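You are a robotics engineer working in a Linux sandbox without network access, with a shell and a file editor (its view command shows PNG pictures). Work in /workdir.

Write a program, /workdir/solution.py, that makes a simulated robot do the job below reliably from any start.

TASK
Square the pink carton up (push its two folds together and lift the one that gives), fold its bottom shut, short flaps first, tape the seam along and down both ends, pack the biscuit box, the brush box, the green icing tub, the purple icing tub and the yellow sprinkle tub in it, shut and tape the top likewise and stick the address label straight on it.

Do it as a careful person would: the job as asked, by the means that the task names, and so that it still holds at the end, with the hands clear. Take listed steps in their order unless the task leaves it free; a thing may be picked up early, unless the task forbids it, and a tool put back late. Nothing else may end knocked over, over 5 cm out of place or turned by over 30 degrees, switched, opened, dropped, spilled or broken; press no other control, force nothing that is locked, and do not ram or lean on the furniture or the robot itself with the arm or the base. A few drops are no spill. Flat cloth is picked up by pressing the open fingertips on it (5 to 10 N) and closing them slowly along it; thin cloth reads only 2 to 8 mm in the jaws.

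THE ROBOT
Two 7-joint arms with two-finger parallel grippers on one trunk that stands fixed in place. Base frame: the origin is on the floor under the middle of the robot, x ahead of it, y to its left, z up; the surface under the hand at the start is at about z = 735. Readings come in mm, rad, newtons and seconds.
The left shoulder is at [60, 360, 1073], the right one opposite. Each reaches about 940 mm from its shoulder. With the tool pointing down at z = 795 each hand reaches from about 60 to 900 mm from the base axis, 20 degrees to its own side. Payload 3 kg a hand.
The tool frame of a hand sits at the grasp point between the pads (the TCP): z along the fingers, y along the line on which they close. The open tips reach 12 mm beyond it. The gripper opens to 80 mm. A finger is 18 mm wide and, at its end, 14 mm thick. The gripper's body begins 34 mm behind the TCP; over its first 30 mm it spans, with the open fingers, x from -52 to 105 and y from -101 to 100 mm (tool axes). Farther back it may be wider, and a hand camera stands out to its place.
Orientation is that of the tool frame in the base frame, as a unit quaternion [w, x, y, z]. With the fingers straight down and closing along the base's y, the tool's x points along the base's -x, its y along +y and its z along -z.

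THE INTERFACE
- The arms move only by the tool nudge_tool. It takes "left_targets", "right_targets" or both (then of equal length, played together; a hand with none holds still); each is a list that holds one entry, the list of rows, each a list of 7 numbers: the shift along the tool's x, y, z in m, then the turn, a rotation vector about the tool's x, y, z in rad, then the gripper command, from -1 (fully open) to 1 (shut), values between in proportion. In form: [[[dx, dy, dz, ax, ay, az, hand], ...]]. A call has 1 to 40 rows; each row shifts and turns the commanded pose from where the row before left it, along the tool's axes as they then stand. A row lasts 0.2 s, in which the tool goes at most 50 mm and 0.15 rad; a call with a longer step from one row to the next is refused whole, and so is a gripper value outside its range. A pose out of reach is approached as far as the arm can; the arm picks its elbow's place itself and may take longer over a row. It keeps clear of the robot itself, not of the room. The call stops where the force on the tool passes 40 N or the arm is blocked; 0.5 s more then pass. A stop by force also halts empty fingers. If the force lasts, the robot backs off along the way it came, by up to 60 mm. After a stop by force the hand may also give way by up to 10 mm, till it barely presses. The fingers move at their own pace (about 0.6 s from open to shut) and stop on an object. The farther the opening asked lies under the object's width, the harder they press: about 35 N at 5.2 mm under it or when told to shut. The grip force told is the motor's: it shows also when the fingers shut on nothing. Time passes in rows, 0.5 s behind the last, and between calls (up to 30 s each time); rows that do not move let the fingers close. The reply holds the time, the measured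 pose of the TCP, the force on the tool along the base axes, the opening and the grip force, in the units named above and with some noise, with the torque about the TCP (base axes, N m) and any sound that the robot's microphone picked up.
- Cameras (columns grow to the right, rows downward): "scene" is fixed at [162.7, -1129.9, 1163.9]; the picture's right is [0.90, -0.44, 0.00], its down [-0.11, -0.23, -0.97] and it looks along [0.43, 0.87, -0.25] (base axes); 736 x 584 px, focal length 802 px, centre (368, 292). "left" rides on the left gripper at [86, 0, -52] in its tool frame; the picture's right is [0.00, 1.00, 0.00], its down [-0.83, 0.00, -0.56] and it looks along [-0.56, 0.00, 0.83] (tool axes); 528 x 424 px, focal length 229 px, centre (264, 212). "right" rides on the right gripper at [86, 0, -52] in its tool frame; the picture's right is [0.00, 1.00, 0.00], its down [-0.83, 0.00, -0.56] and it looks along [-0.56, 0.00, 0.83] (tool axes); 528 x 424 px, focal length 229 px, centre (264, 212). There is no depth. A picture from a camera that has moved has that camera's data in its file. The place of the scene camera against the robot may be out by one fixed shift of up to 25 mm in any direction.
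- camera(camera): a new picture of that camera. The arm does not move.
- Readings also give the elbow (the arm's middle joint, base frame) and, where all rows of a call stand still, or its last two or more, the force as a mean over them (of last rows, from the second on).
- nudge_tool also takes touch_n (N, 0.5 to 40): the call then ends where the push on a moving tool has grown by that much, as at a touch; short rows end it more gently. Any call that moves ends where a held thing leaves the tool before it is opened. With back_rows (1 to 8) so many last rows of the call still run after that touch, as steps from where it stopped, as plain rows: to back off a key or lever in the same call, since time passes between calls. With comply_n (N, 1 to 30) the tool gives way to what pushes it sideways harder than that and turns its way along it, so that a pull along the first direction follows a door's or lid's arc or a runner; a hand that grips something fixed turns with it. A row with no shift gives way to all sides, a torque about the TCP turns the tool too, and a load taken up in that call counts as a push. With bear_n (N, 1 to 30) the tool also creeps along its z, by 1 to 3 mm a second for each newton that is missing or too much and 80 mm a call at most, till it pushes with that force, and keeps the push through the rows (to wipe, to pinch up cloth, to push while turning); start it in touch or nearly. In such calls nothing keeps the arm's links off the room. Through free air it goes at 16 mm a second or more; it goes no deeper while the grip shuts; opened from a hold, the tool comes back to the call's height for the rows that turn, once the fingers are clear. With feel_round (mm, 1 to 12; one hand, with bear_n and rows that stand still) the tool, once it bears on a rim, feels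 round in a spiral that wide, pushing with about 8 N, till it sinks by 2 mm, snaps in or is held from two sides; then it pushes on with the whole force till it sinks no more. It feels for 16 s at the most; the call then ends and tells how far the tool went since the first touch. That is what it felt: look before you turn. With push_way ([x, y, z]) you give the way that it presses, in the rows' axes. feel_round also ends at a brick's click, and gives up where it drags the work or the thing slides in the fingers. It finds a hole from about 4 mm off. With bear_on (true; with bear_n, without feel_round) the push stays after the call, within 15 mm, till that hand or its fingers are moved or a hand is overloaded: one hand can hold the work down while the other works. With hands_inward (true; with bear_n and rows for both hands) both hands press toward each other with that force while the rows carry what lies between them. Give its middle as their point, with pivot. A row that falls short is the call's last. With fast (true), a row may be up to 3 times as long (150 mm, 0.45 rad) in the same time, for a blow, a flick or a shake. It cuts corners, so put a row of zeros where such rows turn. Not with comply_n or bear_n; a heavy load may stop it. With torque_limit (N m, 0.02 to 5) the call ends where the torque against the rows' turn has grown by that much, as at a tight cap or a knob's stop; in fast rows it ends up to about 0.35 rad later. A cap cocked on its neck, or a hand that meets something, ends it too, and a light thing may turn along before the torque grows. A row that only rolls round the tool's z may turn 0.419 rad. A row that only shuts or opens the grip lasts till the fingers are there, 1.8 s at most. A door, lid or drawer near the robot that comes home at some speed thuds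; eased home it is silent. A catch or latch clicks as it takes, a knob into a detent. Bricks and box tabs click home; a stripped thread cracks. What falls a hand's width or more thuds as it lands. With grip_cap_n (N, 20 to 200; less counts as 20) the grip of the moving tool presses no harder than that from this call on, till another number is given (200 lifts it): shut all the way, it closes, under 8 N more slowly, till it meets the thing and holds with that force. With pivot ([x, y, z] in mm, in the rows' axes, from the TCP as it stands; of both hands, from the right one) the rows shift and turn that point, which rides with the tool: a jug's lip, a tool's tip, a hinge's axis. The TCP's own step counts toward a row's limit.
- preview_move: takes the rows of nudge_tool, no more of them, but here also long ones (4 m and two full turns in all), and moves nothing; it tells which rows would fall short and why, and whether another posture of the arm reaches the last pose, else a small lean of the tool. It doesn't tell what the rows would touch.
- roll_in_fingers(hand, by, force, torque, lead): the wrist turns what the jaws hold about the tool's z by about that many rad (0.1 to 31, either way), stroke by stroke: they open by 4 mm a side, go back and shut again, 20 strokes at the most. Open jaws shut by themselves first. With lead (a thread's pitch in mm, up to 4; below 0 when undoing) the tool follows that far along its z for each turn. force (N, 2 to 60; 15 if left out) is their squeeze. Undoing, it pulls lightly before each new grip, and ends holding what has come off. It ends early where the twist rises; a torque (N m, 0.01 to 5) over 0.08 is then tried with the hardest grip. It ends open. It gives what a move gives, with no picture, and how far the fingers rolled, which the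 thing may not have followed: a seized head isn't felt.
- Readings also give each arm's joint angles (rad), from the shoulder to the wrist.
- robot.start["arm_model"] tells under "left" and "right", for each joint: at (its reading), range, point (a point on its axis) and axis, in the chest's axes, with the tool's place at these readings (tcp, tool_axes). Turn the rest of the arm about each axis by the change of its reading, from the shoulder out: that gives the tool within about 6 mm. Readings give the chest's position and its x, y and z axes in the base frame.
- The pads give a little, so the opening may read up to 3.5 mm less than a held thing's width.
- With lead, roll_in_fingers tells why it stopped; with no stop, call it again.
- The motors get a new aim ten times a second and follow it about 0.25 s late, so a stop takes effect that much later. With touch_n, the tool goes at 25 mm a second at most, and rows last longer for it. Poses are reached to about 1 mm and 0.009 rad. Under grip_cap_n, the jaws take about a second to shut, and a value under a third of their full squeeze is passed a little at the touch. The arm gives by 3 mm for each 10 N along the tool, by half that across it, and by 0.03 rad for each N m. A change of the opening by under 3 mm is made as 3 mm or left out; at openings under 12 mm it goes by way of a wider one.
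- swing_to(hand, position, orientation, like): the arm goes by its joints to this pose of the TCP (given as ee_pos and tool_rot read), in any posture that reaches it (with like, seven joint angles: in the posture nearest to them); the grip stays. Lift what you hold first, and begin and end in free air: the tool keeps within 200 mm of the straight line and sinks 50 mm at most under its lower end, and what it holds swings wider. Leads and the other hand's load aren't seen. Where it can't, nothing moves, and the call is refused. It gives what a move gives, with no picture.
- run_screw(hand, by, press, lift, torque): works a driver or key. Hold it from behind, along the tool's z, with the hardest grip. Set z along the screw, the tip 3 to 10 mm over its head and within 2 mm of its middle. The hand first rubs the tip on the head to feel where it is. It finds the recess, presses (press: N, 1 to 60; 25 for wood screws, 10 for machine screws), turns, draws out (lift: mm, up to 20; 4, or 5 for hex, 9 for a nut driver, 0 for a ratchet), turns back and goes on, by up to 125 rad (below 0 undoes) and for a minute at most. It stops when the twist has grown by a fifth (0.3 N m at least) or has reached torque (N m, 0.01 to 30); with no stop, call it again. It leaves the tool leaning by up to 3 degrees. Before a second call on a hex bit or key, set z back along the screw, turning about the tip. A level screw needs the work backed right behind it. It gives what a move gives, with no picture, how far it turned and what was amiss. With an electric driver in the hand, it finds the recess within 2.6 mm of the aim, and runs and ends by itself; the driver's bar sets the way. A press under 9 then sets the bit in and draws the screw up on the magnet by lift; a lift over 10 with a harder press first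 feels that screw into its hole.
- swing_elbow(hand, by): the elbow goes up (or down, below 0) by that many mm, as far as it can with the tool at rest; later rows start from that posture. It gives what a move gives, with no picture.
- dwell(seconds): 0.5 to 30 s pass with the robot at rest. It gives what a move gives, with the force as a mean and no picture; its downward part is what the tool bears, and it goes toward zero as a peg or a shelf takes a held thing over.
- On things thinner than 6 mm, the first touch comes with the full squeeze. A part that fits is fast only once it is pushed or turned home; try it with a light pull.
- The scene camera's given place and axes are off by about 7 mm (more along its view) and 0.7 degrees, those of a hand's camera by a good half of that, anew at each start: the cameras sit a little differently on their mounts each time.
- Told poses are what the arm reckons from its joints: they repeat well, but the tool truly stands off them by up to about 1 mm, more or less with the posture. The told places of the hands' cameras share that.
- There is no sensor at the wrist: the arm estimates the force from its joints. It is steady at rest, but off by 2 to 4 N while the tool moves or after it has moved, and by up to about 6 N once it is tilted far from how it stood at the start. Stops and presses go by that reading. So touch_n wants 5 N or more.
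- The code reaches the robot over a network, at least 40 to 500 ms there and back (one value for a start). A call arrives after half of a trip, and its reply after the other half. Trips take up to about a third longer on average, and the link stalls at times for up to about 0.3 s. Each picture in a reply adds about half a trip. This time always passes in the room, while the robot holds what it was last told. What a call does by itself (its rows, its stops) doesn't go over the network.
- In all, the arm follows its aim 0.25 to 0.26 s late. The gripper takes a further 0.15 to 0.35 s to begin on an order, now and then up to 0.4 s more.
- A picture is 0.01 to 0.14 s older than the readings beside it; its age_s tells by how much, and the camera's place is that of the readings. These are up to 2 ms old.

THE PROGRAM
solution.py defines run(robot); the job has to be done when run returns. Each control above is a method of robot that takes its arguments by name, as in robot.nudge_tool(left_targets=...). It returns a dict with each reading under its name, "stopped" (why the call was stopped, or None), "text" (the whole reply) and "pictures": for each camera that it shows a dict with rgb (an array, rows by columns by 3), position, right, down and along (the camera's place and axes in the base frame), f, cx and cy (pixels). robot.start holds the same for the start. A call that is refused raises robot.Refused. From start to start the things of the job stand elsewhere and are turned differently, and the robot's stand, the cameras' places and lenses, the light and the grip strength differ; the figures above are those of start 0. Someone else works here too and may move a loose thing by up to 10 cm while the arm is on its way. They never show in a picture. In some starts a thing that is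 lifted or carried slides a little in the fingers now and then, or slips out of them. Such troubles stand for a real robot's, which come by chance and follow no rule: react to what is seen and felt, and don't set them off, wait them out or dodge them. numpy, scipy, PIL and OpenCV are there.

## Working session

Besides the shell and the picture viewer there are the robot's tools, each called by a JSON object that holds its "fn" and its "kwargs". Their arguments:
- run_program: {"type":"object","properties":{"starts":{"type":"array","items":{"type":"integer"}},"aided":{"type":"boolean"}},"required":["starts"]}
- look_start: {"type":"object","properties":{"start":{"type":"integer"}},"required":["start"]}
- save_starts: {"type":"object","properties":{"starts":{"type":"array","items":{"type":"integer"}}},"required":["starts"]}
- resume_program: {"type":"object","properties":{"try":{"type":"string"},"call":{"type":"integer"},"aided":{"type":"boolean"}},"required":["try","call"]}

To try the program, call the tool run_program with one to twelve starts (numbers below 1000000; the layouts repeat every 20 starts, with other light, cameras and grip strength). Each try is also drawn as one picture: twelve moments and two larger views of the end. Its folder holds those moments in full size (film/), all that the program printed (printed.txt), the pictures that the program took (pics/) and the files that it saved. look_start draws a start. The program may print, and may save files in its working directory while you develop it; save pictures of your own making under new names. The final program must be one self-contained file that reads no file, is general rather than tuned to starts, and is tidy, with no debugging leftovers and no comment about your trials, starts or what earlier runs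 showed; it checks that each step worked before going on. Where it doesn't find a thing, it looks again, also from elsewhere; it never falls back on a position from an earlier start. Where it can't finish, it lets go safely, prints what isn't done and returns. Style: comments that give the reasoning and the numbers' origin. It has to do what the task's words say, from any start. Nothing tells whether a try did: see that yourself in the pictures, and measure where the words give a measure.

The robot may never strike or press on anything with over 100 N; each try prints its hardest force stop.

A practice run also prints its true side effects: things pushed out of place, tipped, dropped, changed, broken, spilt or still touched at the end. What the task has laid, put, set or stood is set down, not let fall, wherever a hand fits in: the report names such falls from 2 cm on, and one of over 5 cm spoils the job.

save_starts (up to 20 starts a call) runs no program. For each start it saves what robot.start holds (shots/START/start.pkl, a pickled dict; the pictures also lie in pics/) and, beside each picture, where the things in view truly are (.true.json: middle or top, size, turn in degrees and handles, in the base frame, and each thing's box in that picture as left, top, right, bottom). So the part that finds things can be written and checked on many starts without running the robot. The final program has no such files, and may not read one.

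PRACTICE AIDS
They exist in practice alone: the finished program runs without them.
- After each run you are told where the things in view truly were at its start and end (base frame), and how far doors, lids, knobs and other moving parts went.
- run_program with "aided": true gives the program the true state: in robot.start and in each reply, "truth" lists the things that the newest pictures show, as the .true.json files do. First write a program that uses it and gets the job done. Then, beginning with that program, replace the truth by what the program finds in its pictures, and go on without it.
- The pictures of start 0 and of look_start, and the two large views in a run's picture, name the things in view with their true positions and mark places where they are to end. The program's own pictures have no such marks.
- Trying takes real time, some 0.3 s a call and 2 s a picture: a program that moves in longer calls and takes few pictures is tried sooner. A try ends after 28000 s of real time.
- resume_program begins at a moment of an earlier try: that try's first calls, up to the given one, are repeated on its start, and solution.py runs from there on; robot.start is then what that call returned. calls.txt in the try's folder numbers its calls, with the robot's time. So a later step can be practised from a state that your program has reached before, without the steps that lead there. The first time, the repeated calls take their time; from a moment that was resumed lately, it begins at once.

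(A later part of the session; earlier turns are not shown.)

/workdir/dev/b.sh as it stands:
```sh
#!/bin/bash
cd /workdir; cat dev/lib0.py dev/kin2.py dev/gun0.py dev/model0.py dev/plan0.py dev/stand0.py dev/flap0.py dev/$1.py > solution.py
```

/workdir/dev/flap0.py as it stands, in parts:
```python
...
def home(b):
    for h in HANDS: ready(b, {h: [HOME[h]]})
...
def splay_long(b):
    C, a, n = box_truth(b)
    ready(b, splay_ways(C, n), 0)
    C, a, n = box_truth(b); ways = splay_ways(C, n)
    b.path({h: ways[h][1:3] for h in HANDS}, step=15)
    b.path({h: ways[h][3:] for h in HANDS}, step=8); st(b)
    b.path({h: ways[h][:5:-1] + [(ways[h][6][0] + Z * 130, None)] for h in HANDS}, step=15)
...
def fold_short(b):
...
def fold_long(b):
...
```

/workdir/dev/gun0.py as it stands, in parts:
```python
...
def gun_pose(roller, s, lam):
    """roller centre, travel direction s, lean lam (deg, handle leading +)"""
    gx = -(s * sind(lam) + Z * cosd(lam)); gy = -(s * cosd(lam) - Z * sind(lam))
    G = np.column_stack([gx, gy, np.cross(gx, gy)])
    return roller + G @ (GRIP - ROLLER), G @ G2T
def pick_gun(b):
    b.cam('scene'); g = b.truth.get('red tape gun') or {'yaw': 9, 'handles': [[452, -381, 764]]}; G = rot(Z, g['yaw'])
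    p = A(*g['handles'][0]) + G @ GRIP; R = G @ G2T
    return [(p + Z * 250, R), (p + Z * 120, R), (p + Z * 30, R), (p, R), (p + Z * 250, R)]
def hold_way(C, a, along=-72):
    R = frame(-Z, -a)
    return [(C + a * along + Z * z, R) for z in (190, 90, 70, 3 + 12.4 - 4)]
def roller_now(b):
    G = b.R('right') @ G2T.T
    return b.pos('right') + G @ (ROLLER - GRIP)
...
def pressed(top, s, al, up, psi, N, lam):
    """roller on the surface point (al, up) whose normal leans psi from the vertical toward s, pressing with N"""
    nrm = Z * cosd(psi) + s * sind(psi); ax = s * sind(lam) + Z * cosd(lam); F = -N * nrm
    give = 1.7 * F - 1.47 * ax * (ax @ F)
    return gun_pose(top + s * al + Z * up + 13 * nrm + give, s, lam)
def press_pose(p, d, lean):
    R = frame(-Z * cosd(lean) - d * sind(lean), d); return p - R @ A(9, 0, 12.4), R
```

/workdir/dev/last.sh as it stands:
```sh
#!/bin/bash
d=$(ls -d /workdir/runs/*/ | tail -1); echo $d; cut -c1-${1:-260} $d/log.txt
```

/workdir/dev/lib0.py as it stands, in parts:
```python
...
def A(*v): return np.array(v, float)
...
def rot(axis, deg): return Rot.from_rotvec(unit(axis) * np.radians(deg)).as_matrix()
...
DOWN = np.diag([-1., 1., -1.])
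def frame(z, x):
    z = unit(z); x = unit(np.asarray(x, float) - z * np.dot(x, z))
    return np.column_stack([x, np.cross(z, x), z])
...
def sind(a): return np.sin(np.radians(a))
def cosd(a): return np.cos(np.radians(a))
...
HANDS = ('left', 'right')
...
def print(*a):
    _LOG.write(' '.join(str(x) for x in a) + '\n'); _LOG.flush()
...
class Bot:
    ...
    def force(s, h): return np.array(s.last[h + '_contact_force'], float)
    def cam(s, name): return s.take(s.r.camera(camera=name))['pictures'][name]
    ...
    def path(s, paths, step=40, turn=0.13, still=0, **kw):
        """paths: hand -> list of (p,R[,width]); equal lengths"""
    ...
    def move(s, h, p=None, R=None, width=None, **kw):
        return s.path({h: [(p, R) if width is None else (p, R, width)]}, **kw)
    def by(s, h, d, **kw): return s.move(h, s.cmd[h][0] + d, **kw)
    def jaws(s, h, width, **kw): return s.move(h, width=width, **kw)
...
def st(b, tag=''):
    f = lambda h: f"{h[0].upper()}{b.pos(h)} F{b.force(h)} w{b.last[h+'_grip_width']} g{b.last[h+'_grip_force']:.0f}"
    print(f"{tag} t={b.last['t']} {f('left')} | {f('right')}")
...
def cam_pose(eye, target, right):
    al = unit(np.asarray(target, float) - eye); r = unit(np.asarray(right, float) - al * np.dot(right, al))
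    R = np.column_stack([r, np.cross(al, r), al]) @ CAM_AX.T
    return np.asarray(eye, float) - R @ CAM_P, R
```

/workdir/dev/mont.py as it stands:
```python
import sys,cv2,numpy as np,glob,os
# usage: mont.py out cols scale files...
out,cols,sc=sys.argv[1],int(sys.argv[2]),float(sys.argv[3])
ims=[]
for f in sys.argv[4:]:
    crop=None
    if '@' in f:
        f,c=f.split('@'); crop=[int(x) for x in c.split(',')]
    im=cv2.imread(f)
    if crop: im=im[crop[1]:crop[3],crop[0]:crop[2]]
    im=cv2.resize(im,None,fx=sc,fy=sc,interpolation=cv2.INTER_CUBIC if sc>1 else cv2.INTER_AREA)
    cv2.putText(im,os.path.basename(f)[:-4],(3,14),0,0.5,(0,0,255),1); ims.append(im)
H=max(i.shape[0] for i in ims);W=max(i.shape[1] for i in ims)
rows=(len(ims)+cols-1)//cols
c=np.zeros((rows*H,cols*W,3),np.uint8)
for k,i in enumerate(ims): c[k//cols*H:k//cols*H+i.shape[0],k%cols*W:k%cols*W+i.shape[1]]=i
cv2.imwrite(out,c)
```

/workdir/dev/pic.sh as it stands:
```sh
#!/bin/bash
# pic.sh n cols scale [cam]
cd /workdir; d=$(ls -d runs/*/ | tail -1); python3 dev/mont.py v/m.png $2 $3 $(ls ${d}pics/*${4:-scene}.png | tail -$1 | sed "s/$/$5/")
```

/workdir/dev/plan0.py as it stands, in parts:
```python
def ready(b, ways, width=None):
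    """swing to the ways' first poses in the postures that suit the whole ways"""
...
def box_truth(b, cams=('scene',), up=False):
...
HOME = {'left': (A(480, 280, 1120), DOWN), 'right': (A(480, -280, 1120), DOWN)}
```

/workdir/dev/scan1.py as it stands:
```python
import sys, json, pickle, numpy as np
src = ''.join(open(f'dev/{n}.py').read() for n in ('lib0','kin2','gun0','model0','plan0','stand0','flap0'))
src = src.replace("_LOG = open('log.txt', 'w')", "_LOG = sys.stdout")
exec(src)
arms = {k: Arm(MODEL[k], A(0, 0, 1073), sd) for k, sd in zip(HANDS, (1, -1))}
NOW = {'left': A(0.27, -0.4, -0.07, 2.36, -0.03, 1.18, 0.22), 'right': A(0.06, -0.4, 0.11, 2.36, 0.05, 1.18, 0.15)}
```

```bash
cd /workdir; cat > dev/move0.py <<'EOF'
def clasp(P, T, pitch, gap):
    """both hands on the end walls. P: middle between the contacts, T: carton axes (a, n, up); gap: fingertips off the walls"""
    out = {}
    for h, sg in (('left', -1), ('right', 1)):
        d, up = T[:, 0] * sg, T[:, 2]
        R = frame(-d * cosd(pitch) - up * sind(pitch), d * sind(pitch) - up * cosd(pitch)); e = 9 if pitch > 0 else -9
        out[h] = (P + d * (108 + gap) + up * e - R @ A(-e, 0, 12.4), R)
    return out
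def ways_of(lst): return {h: [x[h] for x in lst] for h in HANDS}
def axes(a): return np.column_stack([a, np.cross(Z, a), Z])
def shift_ways(C, a, C2, a2, z):
    P, P2 = A(C[0], C[1], z), A(C2[0], C2[1], z); T = axes(a)
    dy = np.degrees(np.arctan2(np.cross(a, a2)[2], a @ a2))
    lst = [clasp(P + Z * 150, T, 45, 45), clasp(P, T, 45, 25), clasp(P, T, 45, 2), clasp(P, T, 45, -3.5)]
    lst += [clasp(P + (P2 - P) * k + Z * 14, rot(Z, dy * k) @ T, 45, -3.5) for k in np.linspace(0, 1, 7)]
    lst += [clasp(P2, axes(a2), 45, -3.5), clasp(P2, axes(a2), 45, 25), clasp(P2 + Z * 150, axes(a2), 45, 45)]
    return ways_of(lst)
def part(w, i, j=None): return {h: w[h][i:j] for h in w}
def shift(b, C2, a2, z=865):
    C, a, n = box_truth(b)
    ready(b, shift_ways(C, a, C2, a2, z), 80)
    C, a, n = box_truth(b); w = shift_ways(C, a, C2, a2, z)
    b.path(part(w, 0, 2), step=20); b.path(part(w, 2, 3), step=5); st(b)
    b.path(part(w, 3, 4), step=2, still=3); st(b); box_truth(b)
    b.path(part(w, 4, 11), step=5, turn=0.04, still=3); st(b); box_truth(b)
    b.path(part(w, 11, 12), step=3, still=3); st(b); box_truth(b)
    b.path(part(w, 12, 13), step=3); b.path(part(w, 13), step=20); box_truth(b)
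def tape(b):
    C, a, n = box_truth(b); s = -a; top = C + Z * 3; side = -np.cross(Z, s); L = 75
    G = lambda *x: pressed(top, s, *x)
    P = lambda al, up, lam: gun_pose(top + s * al + Z * up, s, lam)
    def say(tag): print(tag, roller_now(b), b.force('right'), b.last['right_torque'], b.last['right_grip_width'], 'L', b.force('left'))
    hw = hold_way(C, a)
    ready(b, {'left': hw + [press_pose(top + s * 82 - Z * 3, s, k) for k in (0, 58)]}, 80)
    b.path({'left': hw[1:3]}); b.move('left', *hw[3], step=4, still=2)
    b.path({'left': [press_pose(top + s * 82 - Z * 3, s, k) for k in (0, 15, 30, 45, 58)]}, turn=0.08); b.jaws('left', 56, still=3); st(b)
    keep, b.last['left_joint angles'] = b.last['left_joint angles'], [0.0, -0.1, 0, 2.0, 0, 1.3, 0]
    w = [P(-170, 60, 0), P(-140, -45, 0), P(-115, -45, 5), P(-115, 10, 5), P(100, 10, 15), P(98, 10, L), P(125, 0, L), P(115, -52, L), P(120, -68, 38), P(150, -60, 45)]
    ready(b, {'right': w})
    C, a, n = box_truth(b); s = -a; top = C + Z * 3
    b.move('right', *P(-140, -45, 5), step=15); b.move('right', *P(-125, -45, 5), step=5, still=2); say('pre')
    b.move('right', *P(-112, -45, 5), step=2, still=3); say('touch')
    b.move('right', *P(-110, -1, 5), step=3, still=3); say('up')
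    b.path({'right': [G(-108, -1, -70, 5.5, 5), G(-107.5, -0.5, -45, 6, 5), G(-107, 0, -20, 8, 5), G(-105, 0, 0, 10, 5)]}, step=2, still=3); say('corner')
    b.path({'right': [G(-80, 0, 0, 9, 5), G(10, 0, 0, 8, 10)]}, step=5, still=3); say('mid')
    b.by('left', Z * 30 + s * 20, step=5)
    b.by('left', Z * 100 + s * 150 + X * 100, step=30); ready(b, {'left': [(A(580, 420, 1200), DOWN)]})
    b.path({'right': [G(70, 0, 0, 8, 12), G(101, 0, 0, 8, 15)]}, step=5, still=3); say('end'); box_truth(b)
    b.path({'right': [G(98, 0, 0, 4, 30), P(96, 13, 50), P(96, 13, L)]}, step=5, turn=0.06, still=3); say('lean')
    C, a, n = box_truth(b); s = -a; top = C + Z * 3
    hold = press_pose(top + side * 62 - s * 10 - Z * 10, side * cosd(20) + s * sind(20), 20)
    park = (hold[0] + Z * 110 + side * 40, hold[1])
    ready(b, {'left': [park, (hold[0] + Z * 25, hold[1]), hold]}, 80)
    b.move('left', hold[0] + Z * 25, step=15); b.move('left', *hold, step=3, still=2); st(b)
    C, a, n = box_truth(b); s = -a; top = C + Z * 3
    b.path({'right': [P(104, 8, L), P(118, 8, L), P(124, 2, L), P(124, -3, L)]}, step=2, still=3); say('out')
    b.move('right', *P(112, -3, L), step=2, still=3); say('in')
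    b.move('right', *P(110, -25, L), step=3, still=3); say('down')
    b.move('right', *P(108, -48, L), step=3, still=3); say('down'); box_truth(b)
    b.move('right', *P(118, -48, L), step=3); b.move('right', *P(116, -64, 55), step=3, turn=0.05, still=2); say('low')
    for lam in (48, 44, 40, 36):
        b.move('right', *P(114, -64, lam), step=2, turn=0.04, still=3); say(lam)
    b.move('right', *P(150, -60, 45), step=3, still=2); say('off')
    b.move('left', *park, step=15); ready(b, {'left': [(A(580, 420, 1200), DOWN)]})
    for x in ((150, 45, 35), (100, 60, 25), (50, 60, 20), (0, 60, 20), (-60, 60, 20), (-200, 100, 10)):
        b.move('right', *P(*x), step=15); say(x)
    ready(b, {'left': [cam_pose(top + s * 300 + Z * 100, top + s * 100 - Z * 30, -side)]}); b.cam('left'); box_truth(b)
def take_gun(b):
    w = pick_gun(b); b.gun_way = w
    ready(b, {'right': w}, 50)
    b.path({'right': w[1:3]}); b.move('right', *w[3], step=5); b.jaws('right', 0, still=4); st(b, 'gripped')
    b.by('right', Z * 20, step=4); b.move('right', *w[4], step=20)
def put_gun(b, w):
    ready(b, {'right': w}); b.path({'right': w[1:3]}, step=20); b.move('right', w[3][0] + Z * 3, step=3, still=2); st(b, 'down')
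    b.jaws('right', 50, still=4); b.move('right', *w[1], step=10); b.move('right', *w[0])
EOF
sed -i 's#dev/flap0.py dev/\$1.py#dev/flap0.py dev/move0.py dev/$1.py#' dev/b.sh; sed -i "s/'flap0'))/'flap0','move0'))/" dev/scan1.py
cat > dev/e18.py <<'EOF'
def run(robot):
    b = Bot(robot)
    shift(b, A(490, -40, 0), -Y); home(b)
    splay_long(b); home(b); fold_short(b); home(b); fold_long(b); home(b)
    take_gun(b); tape(b); home_left = ready(b, {'left': [HOME['left']]}); put_gun(b, b.gun_way); home(b); box_truth(b)
EOF
dev/b.sh e18
```

```text
(no output)
```

{"fn": "resume_program", "kwargs": {"try": "runs/020_start4", "call": 24, "aided": true}}

```text
start 4: the program crashed; ended at 304 s after 101 calls; force stops 0; side effects: parcel back bottom is still touched; parcel gun is still touched; picture: runs/045_start4/film.png
truly, at the start (base frame, mm): pink carton middle [505.0, 48.0, 737.0], turned -88.0 degrees; biscuit box middle [765.0, 119.0, 752.0], turned -30.0 degrees; pink carton inside top [460.0, 46.0, 813.0], turned -88.0 degrees; brush box middle [735.0, -85.0, 745.0], turned -105.0 degrees; green icing tub middle [747.0, -213.0, 753.0], turned -69.0 degrees; purple icing tub middle [537.0, 416.0, 753.0], turned -84.0 degrees; yellow sprinkle tub middle [409.0, 281.0, 753.0], turned -60.0 degrees; address label middle [744.0, 262.0, 810.0], turned -62.0 degrees; pink carton back top flap middle [600.0, -98.0, 746.0], turned to 0.0 degrees (shut 90.0, open 0.0); pink carton right top flap middle [597.0, -128.0, 739.0], turned to -0.0 degrees (shut 90.0, open 0.0); pink carton back wall middle [511.0, -102.0, 746.0], turned to 178.0 degrees (shut 90.0, open 0.0); pink carton right wall middle [513.0, -132.0, 739.0], turned to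 2.0 degrees (shut 90.0, open 0.0); pink carton back bottom flap middle [423.0, -106.0, 746.0], turned to 0.0 degrees (shut 90.0, open 0.0); pink carton right bottom flap middle [428.0, -136.0, 739.0], turned to -0.0 degrees (shut 90.0, open 0.0); pink carton front top flap middle [594.0, 52.0, 737.0], turned to 0.0 degrees (shut 90.0, open 0.0); red tape gun middle [541.0, -348.0, 764.0], turned 9.0 degrees
truly, at the end (base frame, mm): pink carton middle [372.0, 220.0, 861.0], turned -109.0 degrees; biscuit box middle [765.0, 119.0, 752.0], turned -30.0 degrees; pink carton inside top [445.0, 195.0, 905.0], turned -109.0 degrees; brush box middle [735.0, -85.0, 745.0], turned -105.0 degrees; green icing tub middle [747.0, -213.0, 753.0], turned -69.0 degrees; purple icing tub middle [537.0, 416.0, 753.0], turned -84.0 degrees; yellow sprinkle tub middle [424.0, 343.0, 753.0], turned -58.0 degrees; address label middle [744.0, 262.0, 810.0], turned -62.0 degrees; pink carton back bottom flap middle [479.0, 176.0, 911.0], turned to 90.3 degrees (shut 90.0, open 0.0); pink carton back wall middle [515.0, 163.0, 860.0], turned to 92.6 degrees (shut 90.0, open 0.0); pink carton left bottom flap middle [465.0, 257.0, 905.0], turned to 92.9 degrees (shut 90.0, open 0.0); red tape gun middle [440.0, 282.0, 1026.0], turned -93.0 degrees; pink carton right bottom flap middle [422.0, 126.0, 906.0], turned to 91.3 degrees (shut 90.0, open 0.0); pink carton front bottom flap middle [394.0, 213.0, 942.0], turned to 37.2 degrees (shut 90.0, open 0.0); pink carton left wall middle [479.0, 293.0, 861.0], turned to 87.4 degrees (shut 90.0, open 0.0); pink carton right wall middle [408.0, 91.0, 861.0], turned to 87.4 degrees (shut 90.0, open 0.0)
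truly, parts that move: pink carton back top flap turns from 90 (shut) to 0 (open) degrees: 0 at the start, 0 to 0.5 on the way, 0.4 at the end; pink carton right top flap turns from 90 (shut) to 0 (open) degrees: -0 at the start, -0 to -0 on the way, 0 at the end; pink carton back wall turns from 90 (shut) to 0 (open) degrees: 178 at the start, 89.5 to 178 on the way, 92.6 at the end; pink carton right wall turns from 90 (shut) to 0 (open) degrees: 2 at the start, 2 to 90.5 on the way, 87.4 at the end; pink carton back bottom flap turns from 90 (shut) to 0 (open) degrees: 0 at the start, -89.9 to 90.4 on the way, 90.3 at the end; pink carton right bottom flap turns from 90 (shut) to 0 (open) degrees: -0 at the start, -0 to 151.6 on the way, 91.3 at the end; pink carton front top flap turns from 90 (shut) to 0 (open) degrees: 0 at the start, 0 to 1 on the way, 1 at the end; pink carton left bottom flap turns from 90 (shut) to 0 (open) degrees: 0 at the start, 0 to 154.1 on the way, 92.9 at the end
Traceback (most recent call last):
  File "solution.py", line 439, in run
    take_gun(b); tape(b); home_left = ready(b, {'left': [HOME['left']]}); put_gun(b, b.gun_way); home(b); box_truth(b)
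                 ~~~~^^^
  File "solution.py", line 415, in tape
    b.path({'right': [P(104, 8, L), P(118, 8, L), P(124, 2, L), P(124, -3, L)]}, step=2, still=3); say('out')
    ~~~~~~^^^^^^^^^^^^^^^^^^^^^^^^^^^^^^^^^^^^^^^^^^^^^^^^^^^^^^^^^^^^^^^^^^^^^^^^^^^^^^^^^^^^^^^
  File "solution.py", line 67, in path
    rep = s.take(s.r.nudge_tool(**args, **kw))
                 ~~~~~~~~~~~~~~^^^^^^^^^^^^^^
Refused: row 1 steps farther than a row can; nothing moved
```

```bash
cd /workdir; dev/last.sh 150 | grep -v '^ready'; dev/pic.sh 1 1 1 left
```

```text
/workdir/runs/045_start4/
box [454.1 -10.2 911.5] -105.0 90 bbf=0.0 bw=89.5 fbf=0.0 lbf=0.0 lw=90.5 rbf=-0.0 rtf=-0.0 rw=90.5
box [454.1 -10.2 911.5] -105.0 90 bbf=0.0 bw=89.5 fbf=0.0 lbf=0.0 ltf=0.0 lw=90.5 rbf=-0.0 rtf=-0.0 rw=90.5
 t=70.6 L[485.3 111.  875.6] F[-0.4  0.6  0. ] w80.1 g0 | R[ 421.2 -131.3  876.9] F[ 1.6 -0.1  1.4] w80.1 g0
 t=72.5 L[485.  105.2 876.2] F[-2.2  2.2 -1.1] w80.1 g0 | R[ 422.5 -126.7  876.6] F[ 1.  -0.6 -0.2] w80.1 g0
box [459.  -12.3 911.5] -90.0 90 bw=104.9 fbf=0.0 lbf=0.0 ltf=0.0 lw=75.1 rbf=-0.0 rtf=-0.0 rw=75.1
 t=78.2 L[489.2  80.1 889.9] F[-0.9  1.5 -0.2] w80.1 g0 | R[ 489.5 -159.9  890.4] F[2.6 0.7 1.8] w80.1 g0
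box [451.4 -40.5 911.5] -75.0 90 bbf=0.0 btf=0.5 bw=105.7 lbf=0.0 ltf=0.0 lw=74.3 rbf=-0.0 rtf=-0.0 rw=74.3
 t=80.7 L[489.2  80.1 875.7] F[-0.9 -1.3 -0.3] w80.1 g0 | R[ 489.5 -160.1  876.6] F[2.1 0.6 1.8] w80.1 g0
box [451.4 -40.5 911.5] -75.0 90 bbf=0.0 bw=105.7 lbf=0.0 ltf=0.0 lw=74.3 rbf=-0.0 rtf=-0.0 rw=74.3
box [451.4 -40.5 911.5] -75.0 90 bbf=0.0 bw=105.7 fbf=0.0 lbf=0.0 lw=74.3 rbf=-0.0 rtf=-0.0 rw=74.3
box [451.4 -40.5 911.5] -75.0 90 bbf=0.0 bw=105.7 fbf=0.0 lbf=0.0 lw=74.3 rbf=-0.0 rtf=-0.0 rw=74.3
box [451.4 -40.5 911.5] -75.0 90 bbf=0.0 btf=0.5 bw=105.7 fbf=0.0 lbf=0.0 lw=74.3 rbf=-0.0 rw=74.3
 t=108.9 L[575.4  -7.4 927.6] F[-0.6 -1.9  4.5] w0.0 g19 | R[326.6 -72.8 927.9] F[-0.2 -0.1  6.8] w0.0 g18
box [448.4 -41.  911.5] -82.0 90 bbf=-45.1 bw=95.9 fbf=-45.1 lbf=0.0 lw=84.1 rbf=-0.0 rtf=-0.0 rw=84.1
box [448.4 -41.  911.5] -82.0 90 bbf=-45.1 bw=95.9 fbf=-45.1 lbf=0.0 ltf=0.0 lw=84.1 rbf=-0.0 rw=84.1
 t=128.1 L[429.5  88.2 988.5] F[-0.5 -0.6 -0.8] w49.6 g0 | R[ 466.7 -170.2  988.6] F[ 1.5 -2.3  1.2] w50.1 g0
 t=133.4 L[441.   16.6 924.5] F[ 2.4 -2.4  5.6] w49.3 g0 | R[456.5 -98.1 924.5] F[-0.1  1.4  4.1] w50.1 g0
box [447.7 -40.8 911.5] -79.0 90 bbf=-45.0 bw=92.6 fbf=-45.1 lbf=89.2 ltf=0.0 lw=87.4 rbf=89.3 rw=87.4
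 t=137.1 L[436.8  37.8 887.5] F[-1. -8.  6.] w49.6 g0 | R[ 460.2 -118.1  887.4] F[2.2 7.8 9. ] w50.1 g0
box [447.7 -41.1 911.5] -79.0 90 bbf=-65.0 bw=92.9 lbf=153.9 ltf=0.0 lw=87.1 rbf=151.3 rtf=-0.0 rw=87.1
 t=150.6 L[ 439.9   17.5 1041.5] F[-0.8  1.2 -0.7] w49.6 g0 | R[ 456.6 -100.2 1042.7] F[ 1.1 -0.8  0.9] w50.1 g0
box [448.  -41.4 911.5] -81.0 90 bbf=-45.0 bw=92.6 fbf=-45.1 lbf=101.5 ltf=0.0 lw=87.4 rbf=101.9 rw=87.4
box [448.  -41.4 911.5] -81.0 90 bbf=-45.0 bw=92.6 fbf=-45.1 lbf=101.5 lw=87.4 rbf=101.9 rtf=-0.0 rw=87.4
box [448.  -41.4 911.5] -81.0 90 bbf=-45.0 bw=92.6 fbf=-45.1 ftf=0.7 lbf=101.5 lw=87.4 rbf=101.9 rw=87.4
 t=167.6 L[599.9 -18.1 964. ] F[0.8 2.  0.7] w79.5 g0 | R[296.2 -65.8 964.2] F[ 0.5 -0.7 -0.7] w80.1 g0
 t=172.3 L[523.1 -29.7 978.7] F[ 2.2 -0.6 -0.2] w79.5 g0 | R[372.4 -52.8 979.4] F[ 0.7 -2.5 -0.3] w80.1 g0
box [449.  -41.4 911.5] -81.0 90 bbf=13.3 bw=92.6 fbf=10.2 ftf=0.0 lbf=93.3 lw=87.4 rbf=91.8 rw=87.4
 t=174.6 L[505.9 -32.3 965.1] F[2.5 1.4 1.8] w79.8 g0 | R[389.7 -49.9 965.3] F[-1.5 -1.6  3.9] w80.1 g0
box [449.  -41.4 911.5] -81.0 90 bbf=36.9 bw=92.6 fbf=34.8 ftf=0.0 lbf=93.3 lw=87.4 rbf=91.8 rw=87.4
 t=178.0 L[493.5 -35.4 931.2] F[3.7 0.9 9.7] w79.5 g0 | R[402.7 -47.4 931. ] F[-2.1 -2.9  8.4] w79.8 g0
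box [448.  -41.4 911.5] -81.0 90 bbf=82.5 bw=92.6 fbf=83.9 ftf=0.3 lbf=93.1 lw=87.4 rbf=91.8 rw=87.4
 t=190.8 L[ 500.1  -33.1 1071.6] F[-0.1  1.2 -2.2] w79.5 g0 | R[ 395.9  -50.3 1072. ] F[1.2 0.9 1.5] w80.1 g0
box [448.  -42.4 911.5] -81.0 90 bbf=46.5 bw=92.6 fbf=47.6 ftf=0.6 lbf=93.1 lw=87.4 rbf=91.5 rw=87.4
gripped t=207.3 L[ 480.   279.8 1120. ] F[-0.2  0.2 -1.5] w79.5 g0 | R[ 493.1 -375.7  764.6] F[-0.6 -0.2  2.3] w22.1 g24
box [448.  -42.4 911.5] -81.0 90 bbf=46.5 fbf=47.6 lbf=93.1 lw=87.4 rbf=91.5 rtf=-0.0 rw=87.4
 t=226.5 L[434.3  43.3 929.1] F[-0.9 -0.4  8.8] w55.7 g0 | R[ 493.5 -375.3 1014. ] F[-0.6 -2.3 -3. ] w22.1 g24
refused right it found no way there; nothing moved
refused right it found no way there; nothing moved
box [447.  -41.4 911.5] -81.0 90 bbf=89.4 bw=92.6 fbf=89.8 lbf=93.0 ltf=0.0 lw=87.4 rbf=91.3
pre [ 465.4 -166.9  869.7] [-0.7 -0.8 -3.7] [0.14, 0.03, 0.32] 21.8 L [-2.1 -1.1  8.5]
touch [ 463.3 -158.9  868.9] [ 1.  -4.2 -3.4] [-0.5, -0.1, 0.35] 22.1 L [-2.  -1.2  9.3]
up [ 463.6 -154.6  912.2] [ 2.8 -3.6 -4.9] [-0.33, 0.09, 0.27] 22.1 L [-2.   0.   9.8]
corner [ 463.5 -149.5  924.3] [ 0.7 -3.2 -4.1] [-0.46, -0.04, 0.16] 22.1 L [-2.1  0.4 11.5]
   >> heard: rip
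mid [446.7 -40.8 923.8] [ 0.6 -8.7 -0.7] [-1.4, 0.05, 0.47] 33.3 L [-1.   4.8 24.1]
end [429.9  61.1 922.3] [ 0.8 -1.1 -2.1] [0.15, 0.19, 0.4] 21.8 L [ 1.5 -0.4 -2.4]
box [446.  176.3 911.5] -94.0 90 bbf=52.9 bw=92.6 fbf=52.7 lbf=92.9 lw=87.4 rbf=91.3 rw=87.4
   >> heard: snap
   >> stopped in row 29 (left hand): the arm was blocked (arm near the other arm); the commanded pose is now the measured one
lean [431.4  50.5 922.8] [ 0.2 -2.5 -4.5] [0.48, -0.07, 0.55] 21.8 L [ 0.6  1.7 -0.3]
box [446.  176.3 911.5] -94.0 90 bbf=52.9 bw=92.6 fbf=52.7 lbf=92.9 lw=87.4 rbf=91.3 rw=87.4
 t=284.1 L[505.3 173.6 927.8] F[-2.1  0.5 21. ] w80.1 g1 | R[ 408.9  191.  1057.4] F[ 0.8  0.2 -3.8] w22.1 g23
box [451.  175.3 911.5] -94.0 90 bbf=90.3 bw=92.6 fbf=52.6 lbf=92.9 lw=87.4 rbf=91.3 rw=87.4
   >> right hand out of reach, approached as far as the arm can: row 7 (row 7: the arm is stretched; short by 4.0 mm and 0.0 rad)ls: cannot access 'runs/045_start4/pics/*left.png': No such file or directory
Traceback (most recent call last):
  File "/workdir/dev/mont.py", line 13, in <module>
    H=max(i.shape[0] for i in ims);W=max(i.shape[1] for i in ims)
ValueError: max() iterable argument is empty
```

View /workdir/v/m.png

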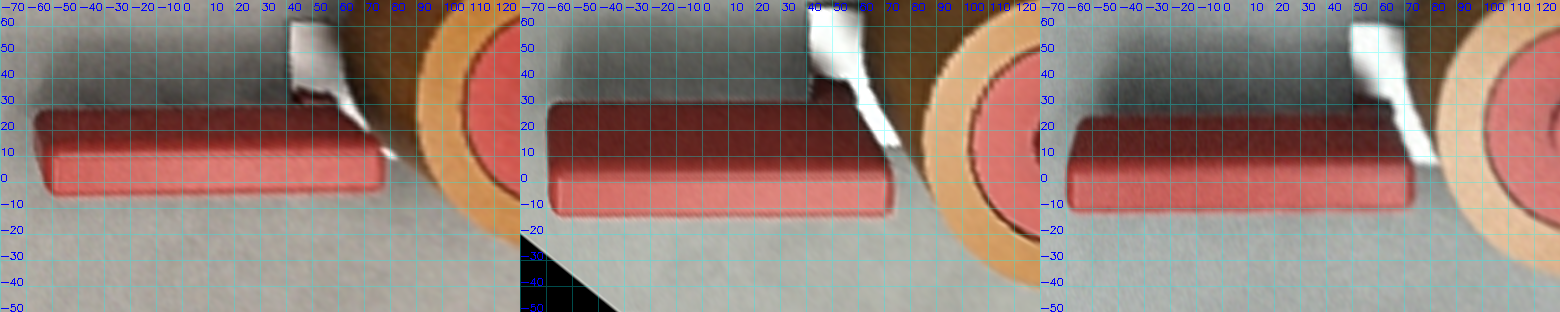

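```bash
cd /workdir; ls; ls dev; wc -l dev/*.py; cat dev/lib0.py
```

```text
dev
pics
runs
shots
solution.py
start0
v
b.sh
e1.py
e10.py
e11.py
e12.py
e13.py
e14.py
e15.py
e16.py
e17.py
e18.py
e2.py
e3.py
e4.py
e5.py
e6.py
e7.py
e8.py
e9.py
flap0.py
gun0.py
kin.py
kin2.py
last.sh
lib0.py
maps.py
model0.py
mont.py
move0.py
off.py
pic.sh
plan0.py
rect.py
scan1.py
stand0.py
truths.py
   17 dev/e1.py
    7 dev/e10.py
   31 dev/e11.py
   16 dev/e12.py
    5 dev/e13.py
   16 dev/e14.py
   32 dev/e15.py
   20 dev/e16.py
    5 dev/e17.py
    5 dev/e18.py
    8 dev/e2.py
   21 dev/e3.py
   34 dev/e4.py
   11 dev/e5.py
   40 dev/e6.py
   22 dev/e7.py
   27 dev/e8.py
   37 dev/e9.py
   60 dev/flap0.py
   44 dev/gun0.py
   27 dev/kin.py
   95 dev/kin2.py
   98 dev/lib0.py
   28 dev/maps.py
    1 dev/model0.py
   17 dev/mont.py
   75 dev/move0.py
   16 dev/off.py
   25 dev/plan0.py
   19 dev/rect.py
    6 dev/scan1.py
   36 dev/stand0.py
   12 dev/truths.py
  913 total
import numpy as np, cv2, time, json
from scipy.spatial.transform import Rotation as Rot

def A(*v): return np.array(v, float)
def unit(v):
    v = np.asarray(v, float); return v / np.linalg.norm(v)
def rot(axis, deg): return Rot.from_rotvec(unit(axis) * np.radians(deg)).as_matrix()
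X, Y, Z = np.eye(3)
DOWN = np.diag([-1., 1., -1.])
def frame(z, x):
    z = unit(z); x = unit(np.asarray(x, float) - z * np.dot(x, z))
    return np.column_stack([x, np.cross(z, x), z])
def quat(R):
    x, y, z, w = Rot.from_matrix(R).as_quat(); return [float(w), float(x), float(y), float(z)]
def unquat(q): return Rot.from_quat([q[1], q[2], q[3], q[0]]).as_matrix()
def sind(a): return np.sin(np.radians(a))
def cosd(a): return np.cos(np.radians(a))
np.set_printoptions(precision=1, suppress=True, linewidth=200)
HANDS = ('left', 'right')
_LOG = open('log.txt', 'w')
def print(*a):
    _LOG.write(' '.join(str(x) for x in a) + '\n'); _LOG.flush()
def interp(p0, R0, p1, R1, n):
    rv = Rot.from_matrix(R0.T @ R1).as_rotvec()
    return [(p0 + (p1 - p0) * k / n, R0 @ Rot.from_rotvec(rv * k / n).as_matrix()) for k in range(1, n + 1)]

class Bot:
    def __init__(s, robot):
        s.r = robot; s.last = {}; s.truth = {}
        s.take(robot.start)
        s.grip = {h: 1.0 if s.last[h + '_grip_force'] > 5 else float(np.clip(1 - s.last[h + '_grip_width'] / 40, -1, 1)) for h in HANDS}
        s.cmd = {h: (s.pos(h), s.R(h)) for h in HANDS}
    def take(s, rep):
        s.last = {**s.last, **rep}
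        with open('joints.jsonl', 'a') as f: f.write(json.dumps({k: np.asarray(v).tolist() for k, v in rep.items() if k == 't' or k.endswith(('angles', 'ee_pos', 'tool_rot', 'elbow'))}) + '\n')
        for t in rep.get('truth', []) or []:
            s.truth[t['name']] = t
        for l in rep['text'].split('\n'):
            if not any(l.startswith(k) for k in ('t:', 'left_', 'right_', 'chest', 'left joints', 'right joints', 'taken', 'hardest press', 'stops so far')): print('   >>', l[:300])
        return rep
    def pos(s, h): return np.array(s.last[h + '_ee_pos'], float)
    def R(s, h): return unquat(s.last[h + '_tool_rot'])
    def force(s, h): return np.array(s.last[h + '_contact_force'], float)
    def cam(s, name): return s.take(s.r.camera(camera=name))['pictures'][name]
    def sync(s, h): s.cmd[h] = (s.pos(h), s.R(h))
    def path(s, paths, step=40, turn=0.13, still=0, **kw):
        """paths: hand -> list of (p,R[,width]); equal lengths"""
        out = {h: [] for h in paths}; cur = dict(s.cmd); grip = dict(s.grip)
        for k in range(len(next(iter(paths.values())))):
            n = 1; to = {}
            for h, w in paths.items():
                p = cur[h][0] if w[k][0] is None else np.asarray(w[k][0], float)
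                R = cur[h][1] if w[k][1] is None else w[k][1]
                to[h] = (p, R)
                n = max(n, int(np.ceil(np.linalg.norm(p - cur[h][0]) / step - 1e-6)), int(np.ceil(Rot.from_matrix(cur[h][1].T @ R).magnitude() / turn - 1e-6)))
            for h, w in paths.items():
                if len(w[k]) > 2: grip[h] = 1 - w[k][2] / 40
                out[h] += [(*q, grip[h]) for q in interp(*cur[h], *to[h], n)]; cur[h] = to[h]
        for h in paths: out[h] += [out[h][-1]] * still
        for i in range(0, len(out[h]), 40):
            args = {}
            for h in paths:
                p, R = s.cmd[h]; rows = []
                for q, Q, g in out[h][i:i + 40]:
                    rows.append([float(x) for x in (*(R.T @ (q - p) / 1000), *Rot.from_matrix(R.T @ Q).as_rotvec(), g)]); p, R = q, Q
                args[h + '_targets'] = [rows]; s.cmd[h] = (p, R); s.grip[h] = g
            rep = s.take(s.r.nudge_tool(**args, **kw))
            if rep['stopped'] or 'short' in rep['text'] or 'bear_n' in kw or 'comply_n' in kw:
                for h in paths: s.sync(h)
            if rep['stopped']: break
        return rep
    def move(s, h, p=None, R=None, width=None, **kw):
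        return s.path({h: [(p, R) if width is None else (p, R, width)]}, **kw)
    def by(s, h, d, **kw): return s.move(h, s.cmd[h][0] + d, **kw)
    def jaws(s, h, width, **kw): return s.move(h, width=width, **kw)
    def swing(s, h, p, R, like=None):
        kw = {} if like is None else {'like': [float(x) for x in like]}
        rep = s.take(s.r.swing_to(hand=h, position=[float(x) for x in p], orientation=quat(R), **kw))
        s.sync(h); return rep
    def dwell(s, t): return s.take(s.r.dwell(seconds=t))

def st(b, tag=''):
    f = lambda h: f"{h[0].upper()}{b.pos(h)} F{b.force(h)} w{b.last[h+'_grip_width']} g{b.last[h+'_grip_force']:.0f}"
    print(f"{tag} t={b.last['t']} {f('left')} | {f('right')}")
SEEN = {}
def angles(b, *cams):
    b.truth = {}
    for c in cams or ('scene',): b.cam(c)
    SEEN.update(b.truth)
    print('   ', ' '.join(f"{''.join(w[0] for w in n.split()[2:])}={t['now']:.1f}" for n, t in sorted(b.truth.items()) if 'now' in t and n.startswith('pink')),
          [(t['centre'], t['yaw'], t['tilt']) for n, t in b.truth.items() if n == 'pink carton'])
def joints(b, h): print(h, np.round(b.last[h + '_joint angles'], 2).tolist(), b.last[h + '_elbow'])
CAM_P = A(86, 0, -52)
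CAM_AX = np.column_stack([A(0, 1, 0), unit([-0.8265, 0, -0.563]), unit([-0.563, 0, 0.8265])])
def cam_pose(eye, target, right):
    al = unit(np.asarray(target, float) - eye); r = unit(np.asarray(right, float) - al * np.dot(right, al))
    R = np.column_stack([r, np.cross(al, r), al]) @ CAM_AX.T
    return np.asarray(eye, float) - R @ CAM_P, R
```

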